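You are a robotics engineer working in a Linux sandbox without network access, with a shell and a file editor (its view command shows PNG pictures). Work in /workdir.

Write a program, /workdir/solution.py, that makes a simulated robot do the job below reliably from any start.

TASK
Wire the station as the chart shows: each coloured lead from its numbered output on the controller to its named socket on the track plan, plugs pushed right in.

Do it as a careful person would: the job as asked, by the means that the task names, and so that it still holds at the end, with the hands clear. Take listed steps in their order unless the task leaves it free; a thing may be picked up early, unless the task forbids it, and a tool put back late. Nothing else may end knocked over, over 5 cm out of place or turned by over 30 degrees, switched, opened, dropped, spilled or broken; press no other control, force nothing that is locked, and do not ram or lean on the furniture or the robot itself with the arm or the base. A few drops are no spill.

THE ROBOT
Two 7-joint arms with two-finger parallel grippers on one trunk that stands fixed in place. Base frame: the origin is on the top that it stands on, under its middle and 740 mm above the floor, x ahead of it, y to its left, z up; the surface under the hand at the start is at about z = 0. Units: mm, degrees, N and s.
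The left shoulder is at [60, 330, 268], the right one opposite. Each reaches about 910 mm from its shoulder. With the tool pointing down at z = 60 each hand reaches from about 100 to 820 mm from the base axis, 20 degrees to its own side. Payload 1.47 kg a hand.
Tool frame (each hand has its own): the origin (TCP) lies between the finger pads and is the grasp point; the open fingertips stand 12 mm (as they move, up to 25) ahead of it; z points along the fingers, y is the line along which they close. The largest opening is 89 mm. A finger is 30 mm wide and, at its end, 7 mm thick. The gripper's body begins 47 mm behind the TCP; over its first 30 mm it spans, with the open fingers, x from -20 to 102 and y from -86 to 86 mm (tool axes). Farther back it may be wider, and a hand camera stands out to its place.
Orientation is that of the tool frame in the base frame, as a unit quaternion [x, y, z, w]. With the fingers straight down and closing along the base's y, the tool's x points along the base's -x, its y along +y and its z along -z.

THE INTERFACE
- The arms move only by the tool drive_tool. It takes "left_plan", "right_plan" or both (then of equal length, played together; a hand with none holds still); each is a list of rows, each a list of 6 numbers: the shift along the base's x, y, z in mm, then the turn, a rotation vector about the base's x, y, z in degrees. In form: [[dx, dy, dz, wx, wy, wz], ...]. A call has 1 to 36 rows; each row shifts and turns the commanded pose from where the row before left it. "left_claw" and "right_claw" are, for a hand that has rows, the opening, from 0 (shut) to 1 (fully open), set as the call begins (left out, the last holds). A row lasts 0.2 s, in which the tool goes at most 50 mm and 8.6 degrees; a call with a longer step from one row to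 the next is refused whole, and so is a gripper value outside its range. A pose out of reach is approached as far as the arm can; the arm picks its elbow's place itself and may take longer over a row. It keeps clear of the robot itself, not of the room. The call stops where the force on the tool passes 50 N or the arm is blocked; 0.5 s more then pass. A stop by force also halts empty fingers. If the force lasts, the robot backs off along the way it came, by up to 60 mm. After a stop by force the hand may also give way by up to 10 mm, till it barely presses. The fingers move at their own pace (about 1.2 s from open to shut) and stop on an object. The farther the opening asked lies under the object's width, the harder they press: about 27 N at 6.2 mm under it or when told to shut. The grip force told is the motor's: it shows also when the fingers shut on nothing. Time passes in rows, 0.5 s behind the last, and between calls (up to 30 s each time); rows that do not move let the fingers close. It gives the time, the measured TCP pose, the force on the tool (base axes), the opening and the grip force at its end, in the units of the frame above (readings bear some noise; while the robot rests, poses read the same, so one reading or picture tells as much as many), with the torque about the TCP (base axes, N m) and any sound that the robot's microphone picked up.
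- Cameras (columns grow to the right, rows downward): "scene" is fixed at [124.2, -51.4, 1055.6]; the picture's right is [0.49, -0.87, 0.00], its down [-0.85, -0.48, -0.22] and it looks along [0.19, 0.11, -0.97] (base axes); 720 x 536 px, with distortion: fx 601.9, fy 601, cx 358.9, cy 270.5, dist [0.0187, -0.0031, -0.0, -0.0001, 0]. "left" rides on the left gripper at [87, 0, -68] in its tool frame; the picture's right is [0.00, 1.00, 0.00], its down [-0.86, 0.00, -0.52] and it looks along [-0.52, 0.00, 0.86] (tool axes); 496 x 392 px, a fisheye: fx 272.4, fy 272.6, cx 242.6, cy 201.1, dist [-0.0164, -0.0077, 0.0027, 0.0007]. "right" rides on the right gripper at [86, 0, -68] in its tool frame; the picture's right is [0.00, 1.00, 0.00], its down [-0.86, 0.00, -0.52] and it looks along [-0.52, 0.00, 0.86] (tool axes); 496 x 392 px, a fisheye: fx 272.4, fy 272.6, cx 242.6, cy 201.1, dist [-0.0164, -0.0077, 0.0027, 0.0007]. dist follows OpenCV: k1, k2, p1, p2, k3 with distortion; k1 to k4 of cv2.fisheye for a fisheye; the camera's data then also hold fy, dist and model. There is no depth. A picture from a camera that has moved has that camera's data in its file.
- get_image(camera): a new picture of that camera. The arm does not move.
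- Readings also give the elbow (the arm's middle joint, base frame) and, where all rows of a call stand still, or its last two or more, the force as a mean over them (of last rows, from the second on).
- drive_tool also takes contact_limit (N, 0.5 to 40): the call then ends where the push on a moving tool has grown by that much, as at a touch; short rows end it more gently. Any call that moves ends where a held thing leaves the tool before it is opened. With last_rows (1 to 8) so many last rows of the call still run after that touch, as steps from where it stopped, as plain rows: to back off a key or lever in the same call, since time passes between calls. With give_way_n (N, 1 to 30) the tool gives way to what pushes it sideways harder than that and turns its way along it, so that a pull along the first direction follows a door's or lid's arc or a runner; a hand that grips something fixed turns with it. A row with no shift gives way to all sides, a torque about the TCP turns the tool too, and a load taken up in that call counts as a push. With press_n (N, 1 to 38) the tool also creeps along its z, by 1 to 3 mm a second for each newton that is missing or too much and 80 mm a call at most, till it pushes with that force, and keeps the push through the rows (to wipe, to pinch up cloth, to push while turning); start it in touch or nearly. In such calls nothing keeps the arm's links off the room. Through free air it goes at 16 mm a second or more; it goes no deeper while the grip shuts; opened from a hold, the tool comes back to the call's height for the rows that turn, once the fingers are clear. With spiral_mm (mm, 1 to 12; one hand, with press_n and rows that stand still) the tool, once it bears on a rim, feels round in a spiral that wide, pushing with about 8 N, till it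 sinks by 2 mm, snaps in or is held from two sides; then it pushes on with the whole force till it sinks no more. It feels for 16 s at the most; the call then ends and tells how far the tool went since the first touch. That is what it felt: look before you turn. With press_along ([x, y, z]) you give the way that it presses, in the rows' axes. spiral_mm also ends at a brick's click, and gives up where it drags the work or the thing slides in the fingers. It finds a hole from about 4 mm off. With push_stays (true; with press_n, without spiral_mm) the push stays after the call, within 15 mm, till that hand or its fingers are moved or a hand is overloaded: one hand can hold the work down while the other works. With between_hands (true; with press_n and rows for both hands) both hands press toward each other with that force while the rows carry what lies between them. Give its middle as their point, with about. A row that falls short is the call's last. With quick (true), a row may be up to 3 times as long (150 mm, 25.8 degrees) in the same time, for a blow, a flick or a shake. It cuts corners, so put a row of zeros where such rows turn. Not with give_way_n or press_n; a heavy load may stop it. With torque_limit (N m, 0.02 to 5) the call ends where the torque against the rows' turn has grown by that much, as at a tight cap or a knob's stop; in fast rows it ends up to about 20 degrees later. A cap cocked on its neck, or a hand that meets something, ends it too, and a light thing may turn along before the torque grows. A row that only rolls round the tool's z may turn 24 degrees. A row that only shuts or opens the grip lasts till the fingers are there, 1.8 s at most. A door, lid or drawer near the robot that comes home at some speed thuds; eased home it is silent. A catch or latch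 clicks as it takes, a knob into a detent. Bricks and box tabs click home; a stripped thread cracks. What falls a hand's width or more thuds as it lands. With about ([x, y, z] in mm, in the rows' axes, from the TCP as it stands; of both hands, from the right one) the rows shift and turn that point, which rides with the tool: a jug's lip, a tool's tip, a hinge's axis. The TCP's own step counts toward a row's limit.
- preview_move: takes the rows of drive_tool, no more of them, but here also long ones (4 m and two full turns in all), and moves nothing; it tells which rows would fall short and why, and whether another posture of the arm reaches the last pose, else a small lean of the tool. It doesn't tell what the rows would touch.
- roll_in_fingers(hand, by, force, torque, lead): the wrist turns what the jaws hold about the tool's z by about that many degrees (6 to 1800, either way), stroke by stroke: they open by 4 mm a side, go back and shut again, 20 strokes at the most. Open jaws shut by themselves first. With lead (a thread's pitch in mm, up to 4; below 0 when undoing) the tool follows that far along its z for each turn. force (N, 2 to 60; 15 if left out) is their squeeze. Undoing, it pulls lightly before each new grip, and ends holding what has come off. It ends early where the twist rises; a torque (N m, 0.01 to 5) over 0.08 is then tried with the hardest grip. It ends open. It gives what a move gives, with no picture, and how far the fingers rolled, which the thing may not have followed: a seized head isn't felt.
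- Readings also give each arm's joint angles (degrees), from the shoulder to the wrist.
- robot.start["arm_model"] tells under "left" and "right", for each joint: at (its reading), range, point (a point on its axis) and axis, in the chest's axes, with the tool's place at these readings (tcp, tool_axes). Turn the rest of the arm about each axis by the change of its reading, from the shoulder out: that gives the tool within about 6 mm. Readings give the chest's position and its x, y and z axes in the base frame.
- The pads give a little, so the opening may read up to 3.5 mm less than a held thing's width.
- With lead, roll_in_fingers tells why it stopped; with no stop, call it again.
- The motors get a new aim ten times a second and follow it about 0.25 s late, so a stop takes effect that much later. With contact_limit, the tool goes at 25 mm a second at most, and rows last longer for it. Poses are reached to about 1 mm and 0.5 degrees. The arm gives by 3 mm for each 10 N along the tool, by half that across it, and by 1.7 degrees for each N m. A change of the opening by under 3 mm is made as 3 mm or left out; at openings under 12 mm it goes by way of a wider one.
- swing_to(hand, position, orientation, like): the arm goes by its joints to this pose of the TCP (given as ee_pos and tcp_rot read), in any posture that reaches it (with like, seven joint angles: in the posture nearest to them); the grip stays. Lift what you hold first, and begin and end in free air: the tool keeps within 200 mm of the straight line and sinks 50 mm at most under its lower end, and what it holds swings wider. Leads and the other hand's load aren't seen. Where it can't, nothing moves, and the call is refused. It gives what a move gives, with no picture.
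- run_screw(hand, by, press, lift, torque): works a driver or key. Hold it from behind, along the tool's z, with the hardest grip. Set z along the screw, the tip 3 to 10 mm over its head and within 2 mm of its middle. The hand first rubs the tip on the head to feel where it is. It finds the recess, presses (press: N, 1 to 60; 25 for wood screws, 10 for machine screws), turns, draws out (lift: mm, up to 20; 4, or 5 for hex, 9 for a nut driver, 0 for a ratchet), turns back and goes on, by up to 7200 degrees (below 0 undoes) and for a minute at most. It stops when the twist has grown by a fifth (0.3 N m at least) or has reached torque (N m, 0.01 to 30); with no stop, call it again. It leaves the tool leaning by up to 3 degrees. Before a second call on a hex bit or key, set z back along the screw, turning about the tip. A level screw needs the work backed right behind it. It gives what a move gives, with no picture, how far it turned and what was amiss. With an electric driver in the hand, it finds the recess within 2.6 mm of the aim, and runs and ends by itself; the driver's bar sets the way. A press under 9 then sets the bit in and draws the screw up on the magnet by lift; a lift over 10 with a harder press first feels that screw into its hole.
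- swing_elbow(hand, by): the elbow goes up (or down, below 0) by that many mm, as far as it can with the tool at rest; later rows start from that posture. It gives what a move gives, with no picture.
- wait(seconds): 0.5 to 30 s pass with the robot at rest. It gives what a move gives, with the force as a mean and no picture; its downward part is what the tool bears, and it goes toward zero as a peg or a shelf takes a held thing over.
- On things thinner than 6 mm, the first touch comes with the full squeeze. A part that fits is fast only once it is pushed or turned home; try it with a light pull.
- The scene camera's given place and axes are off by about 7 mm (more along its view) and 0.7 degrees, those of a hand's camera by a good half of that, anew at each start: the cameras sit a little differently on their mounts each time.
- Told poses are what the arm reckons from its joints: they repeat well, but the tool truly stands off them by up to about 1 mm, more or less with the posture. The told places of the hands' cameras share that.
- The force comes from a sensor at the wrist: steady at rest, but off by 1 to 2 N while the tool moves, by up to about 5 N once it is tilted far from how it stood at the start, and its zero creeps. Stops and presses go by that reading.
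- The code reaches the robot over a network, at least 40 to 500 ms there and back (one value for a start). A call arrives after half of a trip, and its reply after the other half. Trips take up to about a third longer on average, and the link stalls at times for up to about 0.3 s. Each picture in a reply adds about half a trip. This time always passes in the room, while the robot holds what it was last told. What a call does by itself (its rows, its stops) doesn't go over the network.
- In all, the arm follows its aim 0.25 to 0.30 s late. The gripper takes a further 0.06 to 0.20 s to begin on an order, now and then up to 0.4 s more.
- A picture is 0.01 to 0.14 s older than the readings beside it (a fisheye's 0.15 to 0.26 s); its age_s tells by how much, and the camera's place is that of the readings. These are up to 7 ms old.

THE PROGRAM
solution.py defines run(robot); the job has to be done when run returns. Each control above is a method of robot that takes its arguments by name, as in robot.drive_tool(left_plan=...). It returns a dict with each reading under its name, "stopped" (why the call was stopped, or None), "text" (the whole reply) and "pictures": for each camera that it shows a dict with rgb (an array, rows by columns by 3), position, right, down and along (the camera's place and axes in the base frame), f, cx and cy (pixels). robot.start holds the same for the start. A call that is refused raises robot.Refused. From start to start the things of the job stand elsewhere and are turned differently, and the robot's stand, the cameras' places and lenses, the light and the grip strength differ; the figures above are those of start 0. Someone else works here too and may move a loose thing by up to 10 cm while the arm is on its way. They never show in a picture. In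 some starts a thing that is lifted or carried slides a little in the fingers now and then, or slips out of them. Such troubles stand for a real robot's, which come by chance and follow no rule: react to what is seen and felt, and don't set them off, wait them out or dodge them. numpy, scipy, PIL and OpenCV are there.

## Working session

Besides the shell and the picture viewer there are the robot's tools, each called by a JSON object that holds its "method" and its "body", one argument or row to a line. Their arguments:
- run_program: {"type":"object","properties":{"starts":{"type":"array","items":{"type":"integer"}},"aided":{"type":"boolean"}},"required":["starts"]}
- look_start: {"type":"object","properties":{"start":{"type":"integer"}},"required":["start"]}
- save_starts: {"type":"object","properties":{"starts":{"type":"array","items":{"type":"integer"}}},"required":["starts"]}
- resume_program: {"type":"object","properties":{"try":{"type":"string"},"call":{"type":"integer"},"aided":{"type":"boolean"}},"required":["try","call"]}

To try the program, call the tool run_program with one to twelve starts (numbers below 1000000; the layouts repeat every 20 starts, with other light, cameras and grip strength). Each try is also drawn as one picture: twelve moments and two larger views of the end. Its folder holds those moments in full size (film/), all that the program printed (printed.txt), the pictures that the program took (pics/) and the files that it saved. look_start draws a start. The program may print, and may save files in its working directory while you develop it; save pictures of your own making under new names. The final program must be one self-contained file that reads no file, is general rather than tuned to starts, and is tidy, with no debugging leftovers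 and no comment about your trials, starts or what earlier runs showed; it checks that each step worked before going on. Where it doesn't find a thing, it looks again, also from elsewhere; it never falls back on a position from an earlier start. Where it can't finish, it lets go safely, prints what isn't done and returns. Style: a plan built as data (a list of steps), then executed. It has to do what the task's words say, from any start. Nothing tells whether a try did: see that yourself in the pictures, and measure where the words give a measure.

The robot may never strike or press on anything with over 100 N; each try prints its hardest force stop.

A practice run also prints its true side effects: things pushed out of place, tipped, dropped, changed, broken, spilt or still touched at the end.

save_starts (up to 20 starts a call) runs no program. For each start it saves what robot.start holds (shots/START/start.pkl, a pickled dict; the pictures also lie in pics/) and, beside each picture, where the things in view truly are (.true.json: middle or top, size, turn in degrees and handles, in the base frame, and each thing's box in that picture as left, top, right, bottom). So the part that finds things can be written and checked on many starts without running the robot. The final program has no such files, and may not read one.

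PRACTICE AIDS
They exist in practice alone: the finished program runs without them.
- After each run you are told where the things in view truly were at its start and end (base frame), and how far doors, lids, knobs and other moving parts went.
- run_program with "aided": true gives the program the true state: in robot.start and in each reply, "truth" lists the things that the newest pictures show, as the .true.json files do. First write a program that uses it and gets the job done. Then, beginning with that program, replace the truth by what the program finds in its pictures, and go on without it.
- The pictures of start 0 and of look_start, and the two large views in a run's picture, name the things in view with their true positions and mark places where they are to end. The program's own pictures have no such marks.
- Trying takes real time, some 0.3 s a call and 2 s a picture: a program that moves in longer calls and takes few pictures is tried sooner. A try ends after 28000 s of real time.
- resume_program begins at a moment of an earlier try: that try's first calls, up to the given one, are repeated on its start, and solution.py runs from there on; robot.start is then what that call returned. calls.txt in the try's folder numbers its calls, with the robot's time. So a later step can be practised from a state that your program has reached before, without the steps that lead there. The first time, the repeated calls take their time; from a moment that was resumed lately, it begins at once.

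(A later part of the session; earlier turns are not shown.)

```bash
cd /workdir/dev; cat src/20_plugs.py; cat src/30_arm.py; cat e3.py; cat dbg.py; cat load.py; cat mont.py; nproc; free -g
```

```text
# ---------------------------------------------------------------- finding plugs

# Hue in degrees, and the saturations from which a pixel begins to count and fully counts.
TINTS = {"red": (3, 0.25, 0.50), "orange": (22, 0.56, 0.72), "yellow": (47, 0.40, 0.65), "green": (123, 0.15, 0.36),
         "blue": (221, 0.27, 0.46), "purple": (269, 0.16, 0.36)}
COLOURS = (*TINTS, "white")


@dataclass
class Plug:
    """The middle of a plug's body and the way its pin points."""
    centre: np.ndarray
    axis: np.ndarray
    score: float = 0.0

    @property
    def yaw(self):
        """The tool's yaw that puts the camera on the pin's side."""
        return np.degrees(np.arctan2(-self.axis[1], -self.axis[0]))

    def along(self, distance):
        return self.centre + np.multiply.outer(distance, self.axis)

    def to_base(self, frame):
        return Plug(frame.to_base(self.centre), frame.axes @ self.axis, self.score)


def ramp(values, low, high):
    return np.clip((values - low) / (high - low), 0, 1)


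def board_grey(view, station):
    """The colour of the grey board in a view."""
    spots = station.to_base(level_grid(np.array([85, 0, BOARD_TOP]), 120, 400, 5))
    bare = (np.abs(station.to_local(spots)[..., 1]) > 185) & (view.sample(view.clear(), spots) > 0.99)
    return np.median(view.sample(view.rgb, spots)[bare], 0) * view.grey if bare.sum() > 200 else view.grey


def colour_likeness(rgb, colour):
    """0 to 1 for each pixel of a picture whose grey board reads 1."""
    hue, saturation, value = cv2.split(cv2.cvtColor(cv2.GaussianBlur(rgb, (0, 0), 0.6), cv2.COLOR_RGB2HSV))
    if colour == "white":
        return ramp(value, 1.1, 1.45) * ramp(saturation, 0.19, 0.15)
    wanted, low, high = TINTS[colour]
    spread = 9 if wanted < 60 else 20
    off = np.abs((hue - wanted + 180) % 360 - 180)
    return ramp(saturation, low, high) * ramp(off, 1.6 * spread, 0.8 * spread) * ramp(value, 0.12, 0.25)


def plug_pattern(heading, pitch):
    """Weights that add up to 1 on a lying plug with nothing of its colour round it."""
    flat = level_grid(np.zeros(3), 30, 30, pitch) @ turn("z", heading)
    ahead, aside = flat[..., 0], np.abs(flat[..., 1])
    body = (np.abs(ahead) < HALF_BODY - 1) & (aside < HALF_WIDTH - 0.5)
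    sleeve = (ahead < -HALF_BODY - 1) & (ahead > -HALF_BODY - SLEEVE - 2) & (aside < 2.6)
    beside = (np.abs(ahead) < HALF_BODY + 7) & (aside > HALF_WIDTH + 3) & (aside < HALF_WIDTH + 7)
    ends = (np.abs(ahead) > HALF_BODY + 3) & (np.abs(ahead) < HALF_BODY + 9) & (aside > 4.5) & (aside < 10)
    beyond = (ahead > HALF_BODY + 3) & (ahead < HALF_BODY + 16) & (aside < 2.6)
    parts = ((body, 0.8), (sleeve, 0.2), (beside, -0.5), (ends, -0.35), (beyond, -0.2))
    return sum(weight * part / part.sum() for part, weight in parts).astype(np.float32)


def find_plugs(view, colour, grid, pitch=1.5):
    """The plugs of a colour that seem to lie on a level grid, the best first."""
    seen = view.sample(colour_likeness(view.rgb, colour) * view.clear(), grid)
    headings = np.arange(0, 360, 10)
    scores = np.array([cv2.filter2D(seen, -1, plug_pattern(heading, pitch)) for heading in headings])
    best = scores.max(0)
    return [Plug(grid[row, column], turn("z", headings[scores[:, row, column].argmax()])[:, 0], best[row, column])
            for row, column in peaks(best, 0.45, 13)[:8]]


def plug_outline(view, plug, pixels, across):
    """How far each pixel lies inside the coloured part of a plug, in pixels."""
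    sideways = unit(across - (across @ plug.axis) * plug.axis)
    square = np.array([a * sideways + b * np.cross(plug.axis, sideways) for a in (-1, 1) for b in (-1, 1)])
    depth = np.full(len(pixels), -np.inf)
    for rings in (((HALF_BODY - 0.3, 5.7), (0.3 - HALF_BODY, 5.7)), ((-HALF_BODY, 3.4), (-HALF_BODY - SLEEVE - 6, 1.4))):
        corners = view.project(np.vstack([plug.along(ahead) + half * square for ahead, half in rings]))
        hull = corners[cv2.convexHull(corners.astype(np.float32), returnPoints=False)[:, 0]]
        edges = np.roll(hull, -1, 0) - hull
        inward = np.c_[-edges[:, 1], edges[:, 0]] / np.linalg.norm(edges, axis=1)[:, None]
        depth = np.maximum(depth, (pixels @ inward.T - (hull * inward).sum(1)).min(1))
    return depth


def fit_plug(views, colour, guess, across, freedom):
    """Fit a plug's outline to views. `freedom` lists the steps (shift, turn) by which it may differ from the guess."""
    freedom = np.array(freedom, float)

    def moved(amounts):
        step = amounts @ freedom
        return Plug(guess.centre + step[:3], Rotation.from_rotvec(step[3:], degrees=True).apply(guess.axis))

    amounts = np.zeros(len(freedom))
    likenesses = [colour_likeness(view.rgb, colour) for view in views]
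    for margin, blur in ((9, 2.0), (3.5, 0.0)):
        plug, patches = moved(amounts), []
        for view, likeness in zip(views, likenesses):
            scale = view.picture["f"] / np.linalg.norm(plug.centre - view.camera.at)
            mask = np.zeros(likeness.shape, np.uint8)
            ends = view.project(plug.along([HALF_BODY - 4, -HALF_BODY]))
            cv2.line(mask, *ends.round().astype(int).tolist(), 1, int(2 * scale * (HALF_WIDTH + 1 + margin)))
            rows, columns = np.nonzero(mask * view.clear())
            soft = cv2.GaussianBlur(likeness, (0, 0), blur * scale + 0.3)
            patches.append((view, np.c_[columns, rows], soft[rows, columns], 0.5 + 0.6 * blur * scale, scale))

        def outlines(plug):
            return [0.5 + 0.5 * np.tanh(plug_outline(view, plug, pixels, across) / (2 * width))
                    for view, pixels, _, width, _ in patches]

        def misses(values):
            parts = [(drawn - seen) / scale for drawn, (*_, seen, _, scale) in zip(outlines(moved(values)), patches)]
            return np.concatenate(parts + [values])

        amounts = least_squares(lambda values: misses(values - 1), amounts + 1, diff_step=0.01, max_nfev=25).x - 1
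    plug = moved(amounts)
    plug.score = min(np.minimum(drawn, seen).sum() / (np.maximum(drawn, seen).sum() + 20)
                     for drawn, (*_, seen, _, _) in zip(outlines(plug), patches))
    return plug


def fit_loose_plug(views, colour, guess, rise, pitch):
    """Fit a loose plug, which may lie `rise` mm higher or lower and `pitch` degrees steeper than guessed."""
    across = unit(np.cross(UP, guess.axis))
    freedom = [(15, 0, 0, 0, 0, 0), (0, 15, 0, 0, 0, 0), (0, 0, rise, 0, 0, 0), (0, 0, 0, 0, 0, 30),
               (0, 0, 0, *(pitch * across))]
    return fit_plug(views, colour, guess, across, freedom)


# ---------------------------------------------------------------- the arms

class Chain:
    """An arm's kinematics."""

    def __init__(self, start, hand):
        model = start["arm_model"][hand]
        chest = Pose(np.array(start["chest position"]), np.array(start["chest axes"]).T)
        self.zero = np.array(model["at"])
        self.low, self.high = np.array(model["range"]).T
        self.points = chest.to_base(model["point"])
        self.spins = np.array([unit(chest.axes @ axis) for axis in model["axis"]])
        self.crosses = np.array([np.cross(np.eye(3), axis) for axis in self.spins])
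        self.tool = Pose(chest.to_base(model["tcp"]), chest.axes @ np.array(model["tool_axes"]).T)

    def forward(self, joints):
        """The tool's pose, and a point and the direction of each joint's axis."""
        angles = np.radians(joints - self.zero)[:, None, None]
        turns = np.eye(3) + np.sin(angles) * self.crosses + (1 - np.cos(angles)) * self.crosses @ self.crosses
        axes, shift, points, spins = np.eye(3), np.zeros(3), [], []
        for point, spin, own in zip(self.points, self.spins, turns):
            points.append(axes @ point + shift)
            spins.append(axes @ spin)
            axes = axes @ own
            shift = points[-1] - axes @ point
        return Pose(axes @ self.tool.at + shift, axes @ self.tool.axes), np.array(points), np.array(spins)

    def solve(self, joints, goal, rounds=8):
        """The joints that reach a pose by the least motion, as the arm itself picks them, or None."""
        for _ in range(rounds):
            tool, points, spins = self.forward(joints)
            error = tool.step_to(goal) * np.repeat([1 / 300, np.pi / 180], 3)
            if np.linalg.norm(error) < 2e-3:
                return joints
            jacobian = np.vstack([np.cross(spins, tool.at - points).T / 300, spins.T])
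            for _ in range(3):
                change = np.degrees(jacobian.T @ np.linalg.solve(jacobian @ jacobian.T + 1e-4 * np.eye(6), error))
                stuck = ((joints <= self.low) & (change < 0)) | ((joints >= self.high) & (change > 0))
                if not stuck.any():
                    break
                jacobian[:, stuck] = 0
            joints = np.clip(joints + change * min(1, 20 / np.abs(change).max()), self.low, self.high)
        return None


def rows_between(start, goal, speed=1.0):
    """Equal rows from one pose to another; speed 1 is nearly the most that a row allows."""
    step = start.step_to(goal)
    count = int(np.ceil(max(np.linalg.norm(step[:3]) / 46, np.linalg.norm(step[3:]) / 8.2, 1e-6) / speed))
    return [step / count] * count


class Arm:
    """One arm with its hand and camera. `aim` is the commanded pose, `pose` the measured one."""

    def __init__(self, robot, hand):
        self.robot, self.hand, self.side = robot, hand, SIDE[hand]
        self.chain = Chain(robot.start, hand)
        self.mount, self.grey, self.station = np.zeros(6), np.full(3, 100.0), None
        self.read(robot.start)
        self.aim = self.pose

    def read(self, reply):
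        self.pose = Pose(np.array(reply[f"{self.hand}_ee_pos"], float),
                         Rotation.from_quat(reply[f"{self.hand}_tcp_rot"]).as_matrix())
        self.joints = np.array(reply[f"{self.hand}_joint angles"], float)
        self.force = np.array(reply[f"{self.hand}_contact_force"], float)
        self.opening = reply[f"{self.hand}_opening"]
        self.stopped = reply["stopped"]

    def drive(self, rows, opening=None, **options):
        """Play rows; returns why they were stopped, or None."""
        if opening is not None:
            options[f"{self.hand}_claw"] = min(opening / 89, 1.0)
        for first in range(0, len(rows), 36):
            part = rows[first:first + 36]
            self.read(self.robot.drive_tool(**{f"{self.hand}_plan": np.array(part).tolist()}, **options))
            for row in part:
                self.aim = self.aim.stepped(row)
            if self.stopped or "press_n" in options or np.linalg.norm(self.aim.at - self.pose.at) > 12:
                self.aim = self.pose
            if self.stopped:
                break
        return self.stopped

    def move(self, *goals, speed=1.0, **options):
        legs = zip((self.aim,) + goals, goals)
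        return self.drive([row for start, goal in legs for row in rows_between(start, goal, speed)], **options)

    def grip(self, opening):
        self.drive([np.zeros(6)], opening)

    def swing(self, goal, joints):
        self.read(self.robot.swing_to(hand=self.hand, position=goal.at.tolist(), like=joints.tolist(),
                                      orientation=Rotation.from_matrix(goal.axes).as_quat().tolist()))
        self.aim = self.pose if self.stopped else goal

    def look(self):
        picture = self.robot.get_image(camera=self.hand)["pictures"][self.hand]
        return View(picture, self.pose, self.opening, self.mount, self.grey)


def run(robot):
    arms = [Arm(robot, h) for h in SIDE]
    def park(a):
        goal = Pose(np.array([300., a.side * 400, 330]), tool_axes(a.side * 35, 0))
        a.move(goal)
    for a in arms: park(a)
    for a in arms:
        s = a.side
        a.move(camera_pose([290, s * 60, 400], 0, 15), opening=89); vs = [a.look()]
        st = find_station(vs[0]); print(st.at, st.axes[1, 0])
        for at, yaw, lean in (((70, 40, 270), 70, 10), ((80, 20, 240), -15, 35), ((-20, -30, 240), 20, -15)):
            a.move(camera_pose(st.to_base([at[0], s * at[1], at[2]]), s * yaw, lean)); vs.append(a.look())
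        try:
            a.mount, a.station = calibrate(vs, st); print(a.mount.round(2), a.station.at.round(2), np.degrees(a.station.axes[1, 0]))
        except Trouble as e: print(e)
        if s > 0:
            a.move(camera_pose(st.to_base([50, 0, 385]), 0, -42)); a.look()
        a.move(camera_pose(st.to_base([30, s * 280, 250]), s * 30, 15)); a.look()
        park(a)
# ---- development logging
import pickle, time as _time
LOG = []
_drive, _look, _swing = Arm.drive, Arm.look, Arm.swing
def _fmt(v): return ' '.join('%.1f' % x for x in v)
def _d(self, rows, opening=None, **o):
    want = self.aim
    for r in rows: want = want.stepped(r)
    s = _drive(self, rows, opening, **o)
    e = want.step_to(self.pose)
    print('   %s n=%d %s at %s err %s/%.1f F %s op %.1f J %s %s' % (self.hand[0], len(rows), {k: v for k, v in o.items() if k != 'press_along'} or '', _fmt(self.pose.at), _fmt(e[:3]), np.linalg.norm(e[3:]), _fmt(self.force), self.opening, self.joints.round().astype(int).tolist(), (s or '')[:110]))
    return s
def _l(self):
    v = _look(self)
    LOG.append(dict(hand=self.hand, picture=v.picture, at=v.tool.at, axes=v.tool.axes, opening=v.opening, mount=self.mount.copy(), station=None if self.station is None else (self.station.at, self.station.axes)))
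    print('   %s look #%d' % (self.hand[0], len(LOG) - 1))
    return v
def _s(self, goal, joints):
    _swing(self, goal, joints)
    print('   %s swing at %s err %s J %s wanted %s %s' % (self.hand[0], _fmt(self.pose.at), _fmt(goal.step_to(self.pose)), self.joints.round().astype(int).tolist(), joints.round().astype(int).tolist(), self.stopped or ''))
Arm.drive, Arm.look, Arm.swing = _d, _l, _s
_run = run
def run(robot):
    try: _run(robot)
    finally:
        pickle.dump(LOG, open('log.pkl', 'wb')); print('cpu %.0f' % _time.process_time())
import glob,pickle,time,json,re,sys
for _f in sorted(glob.glob('/workdir/dev/src/*.py')): exec(compile(open(_f).read(),_f,'exec'))
from mont import mont
np.set_printoptions(precision=2,suppress=True,linewidth=170)
def views(run):
    L=pickle.load(open(glob.glob(f'/workdir/runs/{run}/log.pkl')[0],'rb')); out=[]
    for e in L:
        v=View(e['picture'],Pose(e['at'],e['axes']),e['opening'],e['mount']); v.hand=e['hand']; v.mount=e['mount']; v.station=None if e['station'] is None else Pose(*e['station'])
        if 'cast' in e: v=View(e['picture'],v.tool,v.opening,e['mount'],e['cast']); v.hand=e['hand']; v.mount=e['mount']; v.station=None if e['station'] is None else Pose(*e['station'])
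        out.append(v)
    return out
def bgr(a): return np.clip(a,0,255).astype(np.uint8)[:,:,::-1].copy()
import sys,cv2,numpy as np
def mont(files,out,cols=3,scale=1.0,label=True):
    ims=[]
    for f in files:
        im=cv2.imread(f) if isinstance(f,str) else f
        im=cv2.resize(im,None,fx=scale,fy=scale,interpolation=cv2.INTER_CUBIC if scale>1 else cv2.INTER_AREA)
        if isinstance(f,str) and label: cv2.putText(im,f.split('/')[-1][:-4],(3,14),0,0.5,(0,255,255),1)
        ims.append(im)
    h=max(i.shape[0] for i in ims); w=max(i.shape[1] for i in ims)
    rows=-(-len(ims)//cols); M=np.zeros((rows*h,cols*w,3),np.uint8)
    for k,i in enumerate(ims): M[k//cols*h:k//cols*h+i.shape[0],k%cols*w:k%cols*w+i.shape[1]]=i
    cv2.imwrite(out,M)
if __name__=='__main__':
    mont(sys.argv[3:],'/tmp/a.png',int(sys.argv[1]),float(sys.argv[2]))
2
               total        used        free      shared  buff/cache   available
Mem:               3           0           3           0           0           3
Swap:              0           0           0
```

View /workdir/start0/pics/000_scene.png

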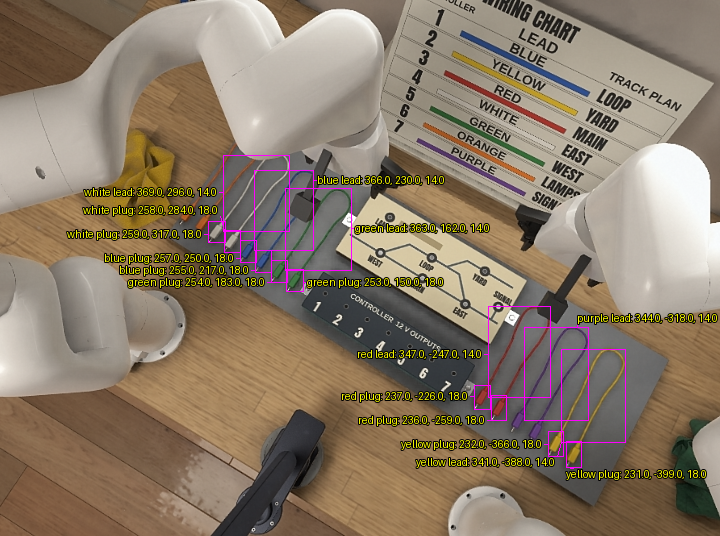

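```bash
cd /workdir; ls runs; ls runs/004_start0 runs/004_start0/pics; cat dev/e2.py; cat dev/e1.py; cat dev/kin.py; python3 - <<'E'
import pickle
s=pickle.load(open('shots/0/start.pkl','rb'))
print(s.keys())
for h in ('left','right'):
    m=s['arm_model'][h]
    for k,v in m.items(): print(h,k,v)
E
```

```text
002_start9
003_start0
004_start0
005_start1
005_start14
005_start17
005_start18
005_start3
005_start4
005_start6
005_start7
runs/004_start0:
calls.txt
film
film.png
log.pkl
pics
printed.txt
solution.py

runs/004_start0/pics:
000_left.json
000_left.png
000_right.json
000_right.png
000_scene.json
000_scene.png
005_left.json
005_left.png
011_left.json
011_left.png
013_left.json
013_left.png
018_left.json
018_left.png
029_left.json
029_left.png
033_left.json
033_left.png
037_left.json
037_left.png
038_scene.json
038_scene.png
def run(robot):
    b = Bot(robot)
    try:
        b.move('right', [380, -420, 300], tool_rot(0, 0))
        b.move('left', [300, 183, 200], tool_rot(0, 30))
        pick(b, 'left', [254.5, 183.3, 18], -2.4, 35)
        b.pic('left', 'held')
        insert(b, 'left', sock('WEST'), 0, 35)
        b.move('left', [330, 150, 200], tool_rot(0, 20)); b.pic('left')
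        b.pic('scene')
    finally:
        b.save()
def run(robot):
    b = Bot(robot)
    try:
        b.move('right', [380, -420, 300], tool_rot(0, 0), show=True)
        R = tool_rot(0, 31)
        b.move('left', [300, 150, 220], R)
        b.pic('left')
        b.move('left', [270, -20, 200], R)
        rep = robot.get_image(camera='left'); print(rep['text'], rep.keys())
        b.pic('left')
        b.move('left', [270, 60, 110], R); b.pic('left')
        b.move('left', [270, -100, 110], R); b.pic('left')
        b.move('left', [330, -100, 110], R); b.pic('left')
        b.move('left', [330, 60, 110], R); b.pic('left')
        b.move('left', [240, 200, 80], R); b.pic('left')
        b.move('left', [300, 100, 250], tool_rot(0, 0), claw=0.3); b.pic('left')
        b.move('right', [300, -120, 200], tool_rot(90, -30)); b.pic('right')
        b.move('left', [300, 100, 200], tool_rot(-90, 0)); b.pic('right')
        b.move('left', [300, 100, 200], tool_rot(-90, 0), claw=0.13); b.upd(robot.wait(seconds=1)); b.pic('right'); b.pic('left')
        b.pic('scene')
        print(robot.preview_move(left_plan=[[0,0,-100,0,0,0],[900,0,0,0,0,0]]))
    finally:
        b.save()
import numpy as np, pickle
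from scipy.spatial.transform import Rotation as Rot
def rodr(a,t):
    K=np.array([[0,-a[2],a[1]],[a[2],0,-a[0]],[-a[1],a[0],0]]); return np.eye(3)+np.sin(t)*K+(1-np.cos(t))*K@K
class Kin:
    def __init__(s,start,h):
        m=start['arm_model'][h]; C=np.array(start['chest axes']).T; o=np.array(start['chest position'])
        s.at=np.array(m['at']); s.rng=np.array(m['range']); s.pt=np.array(m['point'])@C.T+o
        s.ax=np.array(m['axis'])@C.T; s.ax/=np.linalg.norm(s.ax,axis=1)[:,None]
        s.tcp=C@m['tcp']+o; s.R=C@np.array(m['tool_axes']).T
    def fk(s,q):
        R=np.eye(3); t=np.zeros(3); P=[];A=[]
        for i in range(7):
            P.append(R@s.pt[i]+t); A.append(R@s.ax[i])
            Q=rodr(s.ax[i],np.radians(q[i]-s.at[i])); t=t+R@(s.pt[i]-Q@s.pt[i]); R=R@Q
        return R@s.tcp+t,R@s.R,np.array(P),np.array(A)
    def step(s,q,p,R,W=None,it=6):
        q=np.array(q,float)
        for _ in range(it):
            x,Q,P,A=s.fk(q); e=np.r_[(p-x)/300,Rot.from_matrix(R@Q.T).as_rotvec()]
            if np.linalg.norm(e)<1e-3: break
            J=np.vstack([np.cross(A,x-P).T/300,A.T]); w=np.ones(7) if W is None else W.copy()
            for _ in range(3):
                d=np.degrees(w*(J.T@np.linalg.solve((J*w)@J.T+1e-4*np.eye(6),e)))
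                bad=((q+d<s.rng[:,0])&(q<=s.rng[:,0]+1e-6))|((q+d>s.rng[:,1])&(q>=s.rng[:,1]-1e-6))
                if not bad.any(): break
                w[bad]=0
            q=np.clip(q+d*min(1,15/np.abs(d).max()),*s.rng.T)
        return q,np.linalg.norm(e)
    def follow(s,q,p,R,n=20,W=None):
        x,Q,_,_=s.fk(q); w=Rot.from_matrix(R@Q.T).as_rotvec()
        for k in range(1,n+1): q,e=s.step(q,x+(p-x)*k/n,Rot.from_rotvec(w*k/n).as_matrix()@Q,W)
        return q,e
if __name__=='__main__':
    import re
    st=pickle.load(open('../shots/0/start.pkl','rb')); np.set_printoptions(precision=1,suppress=True,linewidth=150)
    K={h:Kin(st,h) for h in('left','right')}
    for run in('003','004'):
      q={h:K[h].at for h in K}
      for l in open(f'../runs/{run}_start0/printed.txt'):
        m=re.match(r'(left|right) to .* at \[(.*?)\].* J (\[.*?\])',l)
        if not m: continue
        h=m[1]; J=np.array(eval(m[3])); x,R,_,_=K[h].fk(J)
        if np.abs(J-q[h]).max()>8:
            qq,e=K[h].follow(q[h],x,R); print(h,'fk err',x-np.array(m[2].split(),float),'J',J,'pred err',qq-J)
        q[h]=J
dict_keys(['stopped', 'text', 't', 'left_ee_pos', 'left_tcp_rot', 'left_contact_force', 'left_torque', 'left_opening', 'left_grasp_force', 'left_joint angles', 'left_elbow', 'right_ee_pos', 'right_tcp_rot', 'right_contact_force', 'right_torque', 'right_opening', 'right_grasp_force', 'right_joint angles', 'right_elbow', 'chest position', 'chest axes', 'pictures', 'arm_model'])
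left at [46.25, -18.62, -9.48, 120.08, -3.26, 78.32, -142.11]
left range [[-175.0, 175.0], [-116.0, 118.0], [-175.0, 175.0], [-3.0, 181.0], [-175.0, 175.0], [-95.0, 178.0], [-175.0, 175.0]]
left point [[60.0, 330.0, 0.0], [60.0, 330.0, 0.0], [-4.7, 397.6, 277.7], [35.5, 368.1, 294.2], [315.1, 155.8, 300.7], [315.1, 155.8, 300.7], [375.3, 109.4, 203.7]]
left axis [[0.0, 0.0, -1.0], [0.7223, 0.6916, 0.0], [0.2209, -0.2307, -0.9476], [0.6046, 0.7948, -0.0526], [-0.773, 0.6013, 0.2024], [0.6145, 0.7889, 0.0031], [-0.002, -0.0024, 1.0]]
left slides [False, False, False, False, False, False, False]
left tcp [375.6, 109.7, 53.9]
left tool_axes [[-1.0, 0.0005, -0.002], [0.0005, 1.0, 0.0024], [0.002, 0.0024, -1.0]]
right at [77.51, -27.68, -46.66, 124.17, -20.34, 76.5, -140.73]
right range [[-175.0, 175.0], [-116.0, 118.0], [-175.0, 175.0], [-3.0, 181.0], [-175.0, 175.0], [-95.0, 178.0], [-175.0, 175.0]]
right point [[60.0, -330.0, 0.0], [60.0, -330.0, 0.0], [30.6, -462.9, 259.5], [74.7, -440.0, 276.2], [362.7, -239.3, 266.9], [362.7, -239.3, 266.9], [421.5, -191.2, 169.9]]
right axis [[0.0, 0.0, 1.0], [-0.9763, 0.2163, 0.0], [-0.1005, -0.4536, 0.8855], [-0.5308, 0.7772, 0.3379], [0.7527, 0.6156, -0.2335], [-0.6331, 0.7741, -0.0001], [0.0, -0.0001, -1.0]]
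right slides [False, False, False, False, False, False, False]
right tcp [421.6, -191.2, 20.1]
right tool_axes [[-1.0, -0.0001, 0.0], [-0.0001, 1.0, -0.0001], [0.0, -0.0001, -1.0]]
```

```bash
cd /workdir; cat runs/004_start0/solution.py; cat runs/004_start0/printed.txt | cut -c1-220; cd dev; python3 mont.py 3 1.0 ../runs/004_start0/pics/0{05,11,13,18,29,33,37}_left.png ../runs/004_start0/pics/038_scene.png
```

```text
import time, pickle
import numpy as np, cv2
from scipy.spatial.transform import Rotation as Rot

def tool_rot(yaw=0.0, lean=0.0):
    """lean>0: camera side up (fingers point toward the camera's side); yaw 0: camera on the robot's side."""
    return (Rot.from_euler('z', yaw, degrees=True) * Rot.from_euler('y', 180 + lean, degrees=True)).as_matrix()

class Bot:
    def __init__(s, robot):
        s.r = robot; s.st = dict(robot.start); s.n = 0; s.log = []
    def upd(s, rep):
        s.st.update(rep); return rep
    def pose(s, h):
        return np.array(s.st[h + '_ee_pos'], float), Rot.from_quat(s.st[h + '_tcp_rot']).as_matrix()
    def rows(s, h, p, R, step=45., turn=8.):
        p0, R0 = s.pose(h)
        d = np.array(p, float) - p0
        w = Rot.from_matrix(R @ R0.T).as_rotvec(degrees=True)
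        n = int(max(1, np.ceil(np.linalg.norm(d) / step), np.ceil(np.linalg.norm(w) / turn)))
        return [list(map(float, np.r_[d, w] / n))] * n
    def move(s, h, p, R=None, claw=None, step=45., turn=8., show=False, **kw):
        if R is None: R = s.pose(h)[1]
        rows = s.rows(h, p, R, step, turn)
        while rows:
            a = {h + '_plan': rows[:36]}
            if claw is not None: a[h + '_claw'] = claw
            rep = s.upd(s.r.drive_tool(**a, **kw)); rows = rows[36:]
            if rep['stopped']: break
        q, Q = s.pose(h)
        print(h, 'to', np.round(p, 1), 'at', q, 'rot err %.1f' % np.degrees(Rot.from_matrix(R @ Q.T).magnitude()), 'stop', rep['stopped'], 'F', rep[h + '_contact_force'], 'open', rep[h + '_opening'], 'J', rep[h + '_joint angles'], 't', rep['t'], list(rep.get('pictures', {})))
        if show: print(rep['text'])
        return rep
    def pic(s, cam, tag=''):
        rep = s.upd(s.r.get_image(camera=cam))
        p = rep['pictures'][cam]
        s.log.append(dict(tag=tag, cam=cam, pic=p, st={k: v for k, v in s.st.items() if k not in ('pictures', 'arm_model')}))
        return p
    def save(s):
        pickle.dump(s.log, open('log.pkl', 'wb'))

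ORG = np.array([250.9, -37.8]); YAW = -2.4
LAY = dict(LAMPS=(177, 105), WEST=(113, 85), LOOP=(153, 5), MAIN=(113, 0), YARD=(181, -85), EAST=(113, -85), SIGNAL=(139, -135))
LAY.update({str(i): (0, 42 * (4 - i)) for i in range(1, 8)})
def sock(n):
    c, s = np.cos(np.radians(YAW)), np.sin(np.radians(YAW)); u, v = LAY[n]
    return np.array([ORG[0] + c * u - s * v, ORG[1] + s * u + c * v, 48. if len(n) == 1 else 38.])
def hold(phi):
    s, c = np.sin(np.radians(phi)), np.cos(np.radians(phi))
    p = np.array([s, 0, c]); n = np.array([c, 0, -s])
    A = np.array([-15, 0, 23.5]); B = np.array([15, 0, 23.5])
    return p, (B @ p + 2 - 13) * p + (A @ n + 5) * n
def pick(b, h, C, yaw, phi, snap=True):
    p, c = hold(phi); R = tool_rot(yaw, 90 - phi); T = np.array(C) - R @ c
    b.move(h, T + [0, 0, 70], R, claw=0.3)
    if snap: b.pic(h, 'pre')
    b.move(h, T + [0, 0, 12], R)
    b.move(h, T + [0, 0, -6], R, contact_limit=3, step=3)
    q = b.pose(h)[0]; print('touch at', q[2], 'planned', T[2])
    b.move(h, [T[0], T[1], q[2] + 1], R)
    b.move(h, [T[0], T[1], q[2] + 1], R, claw=0.0)
    print(b.st[h + '_grasp_force'])
    if snap: b.pic(h, 'grip')
    b.move(h, T + [0, 0, 90], R)
def insert(b, h, S, yaw, phi, snap=True):
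    p, c = hold(phi); R = tool_rot(yaw, -phi); T = np.array(S) + [0, 0, 13] - R @ c
    b.move(h, T + [0, 0, 70], R)
    b.move(h, T + [0, 0, 16], R)
    b.move(h, T + [0, 0, 14], R)
    if snap: b.pic(h, 'above')
    for k in range(9):
        b.move(h, T + [0, 0, 10 - 2 * k], R)
        if b.st[h + '_contact_force'][2] > 25: break
    if snap: b.pic(h, 'in')
    b.move(h, b.pose(h)[0] + [0, 0, 2], R, claw=0.3)
    b.move(h, b.pose(h)[0] - R[:, 2] * 60, R)
    if snap: b.pic(h, 'out')
    b.move(h, b.pose(h)[0] + [0, 0, 100], R)
def run(robot):
    b = Bot(robot)
    try:
        b.move('right', [380, -420, 300], tool_rot(0, 0))
        b.move('left', [300, 183, 200], tool_rot(0, 30))
        pick(b, 'left', [254.5, 183.3, 18], -2.4, 35)
        b.pic('left', 'held')
        insert(b, 'left', sock('WEST'), 0, 35)
        b.move('left', [330, 150, 200], tool_rot(0, 20)); b.pic('left')
        b.pic('scene')
    finally:
        b.save()
right to [ 380 -420  300] at [ 379.8 -420.6  300. ] rot err 0.3 stop None F [0.3, -0.1, -0.3] open 88.8 J [56.2, -52.7, -47.9, 129.1, -36.1, 91.7, -159.1] t 1.9 []
left to [300 183 200] at [300.2 183.  199.6] rot err 0.3 stop None F [-0.2, 0.6, 0.0] open 88.8 J [43.2, -12.0, -19.9, 133.4, 7.9, 85.6, -158.0] t 3.4 []
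left to [271.3 182.6 108.8] at [271.4 183.  108.9] rot err 0.3 stop None F [-0.1, 0.5, 0.2] open 26.0 J [40.7, 16.4, -20.8, 127.1, 18.4, 92.5, -173.2] t 5.0 []
left to [271.3 182.6  50.8] at [272.  182.   50.2] rot err 0.2 stop None F [-0.2, 0.5, 0.2] open 26.0 J [34.8, 24.2, -14.0, 127.4, 19.4, 84.3, -175.2] t 6.5 []
left to [271.3 182.6  32.8] at [271.9 182.5  39. ] rot err 0.2 stop stopped in row 6 (left hand): the force on the tool changed by as much as was asked; the commanded pose now lies on the row's line, as far along as the 
touch at 39.0 planned 38.76632691858447
left to [271.3 182.6  40. ] at [270.5 182.6  40. ] rot err 0.3 stop None F [-0.1, 0.4, 0.2] open 26.0 J [32.7, 25.3, -11.5, 127.6, 18.9, 82.4, -175.2] t 9.4 []
left to [271.3 182.6  40. ] at [271.5 183.   40. ] rot err 0.2 stop None F [-0.2, 0.4, 0.6] open 12.0 J [32.5, 25.4, -11.6, 127.5, 19.1, 82.5, -175.1] t 11.0 []
27.4
left to [271.3 182.6 128.8] at [270.9 182.6 129. ] rot err 0.3 stop None F [0.3, 0.2, 0.4] open 12.0 J [31.7, 12.8, -11.5, 126.9, 16.2, 94.5, -170.6] t 12.4 []
left to [346.6  42.4 137.9] at [347.2  41.5 136.6] rot err 0.3 stop None F [-0.1, 0.0, -0.1] open 12.0 J [21.4, -14.3, 31.2, 153.7, -52.2, 25.6, -81.2] t 15.9 []
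left to [346.6  42.4  83.9] at [346.   42.1  84.4] rot err 0.3 stop None F [-0.1, 0.2, 0.1] open 12.0 J [15.6, -2.8, 35.7, 151.6, -74.4, 25.8, -61.0] t 17.1 []
left to [346.6  42.4  81.9] at [346.6  43.   81.9] rot err 0.4 stop None F [-0.1, 0.0, -0.1] open 12.0 J [15.6, -2.2, 35.8, 151.4, -75.9, 26.5, -59.7] t 18.1 []
left to [346.6  42.4  77.9] at [346.8  42.   78.2] rot err 0.5 stop None F [-0.5, -0.1, -0.3] open 12.0 J [15.6, -1.1, 35.8, 151.0, -76.4, 26.7, -58.7] t 19.4 []
left to [346.6  42.4  75.9] at [346.4  42.   76.3] rot err 0.5 stop None F [-2.1, -0.7, 4.0] open 12.0 J [15.6, -0.7, 35.8, 151.1, -78.7, 26.9, -57.0] t 20.4 []
left to [346.6  42.4  73.9] at [346.4  42.   75. ] rot err 0.4 stop None F [-2.2, -1.4, 5.3] open 12.0 J [15.7, -0.4, 35.9, 151.0, -79.3, 27.2, -56.0] t 21.3 []
left to [346.6  42.4  71.9] at [346.3  42.   73.4] rot err 0.2 stop None F [-2.8, -0.3, 9.1] open 12.0 J [15.6, 0.0, 35.8, 150.8, -79.4, 27.1, -56.2] t 22.3 []
left to [346.6  42.4  69.9] at [346.5  41.8  69. ] rot err 0.4 stop None F [-3.8, -1.4, 7.1] open 12.0 J [15.5, 1.2, 35.7, 150.4, -80.1, 27.4, -55.5] t 23.2 []
left to [346.6  42.4  67.9] at [346.5  41.9  68.8] rot err 0.4 stop None F [-3.0, -2.6, 6.7] open 12.0 J [15.5, 1.2, 35.7, 150.5, -80.5, 27.2, -55.3] t 24.2 []
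left to [346.6  42.4  65.9] at [346.   41.9  68.3] rot err 0.5 stop None F [-5.6, -0.6, 13.8] open 12.0 J [15.8, 1.4, 35.9, 150.5, -81.5, 28.2, -54.2] t 25.2 []
left to [346.6  42.4  63.9] at [345.8  41.8  68.1] rot err 0.8 stop None F [-10.2, 2.5, 25.0] open 12.0 J [16.0, 1.6, 36.1, 150.4, -81.9, 28.8, -53.3] t 26.2 []
left to [346.6  42.4  61.9] at [346.7  41.8  67.4] rot err 0.6 stop None F [-15.2, 5.3, 40.9] open 12.0 J [15.7, 1.7, 35.9, 150.4, -82.4, 28.1, -53.2] t 27.3 []
left to [346.7  41.8  69.4] at [349.   41.6  66.4] rot err 0.9 stop None F [-7.8, 1.9, 29.2] open 24.0 J [15.2, 2.2, 35.4, 149.9, -80.6, 27.2, -55.9] t 29.4 []
left to [314.6  41.6 115.5] at [319.4  46.3  96.5] rot err 0.9 stop stopped in row 2 (left hand): the held thing left the tool; the commanded pose is now the measured one F [0.1, -0.1, -0.1] open 26.4 J [18.8, -10.2, 36.
left to [319.4  46.3 196.5] at [318.4  46.5 196.2] rot err 0.3 stop None F [0.0, 0.4, 0.0] open 26.4 J [34.4, -27.7, 24.5, 155.3, -32.3, 35.2, -97.6] t 32.4 []
left to [330 150 200] at [332.  150.4 199.1] rot err 0.3 stop None F [0.0, 0.2, 0.0] open 26.4 J [43.0, -12.1, -15.0, 132.9, 6.7, 76.2, -154.0] t 35.3 []
```

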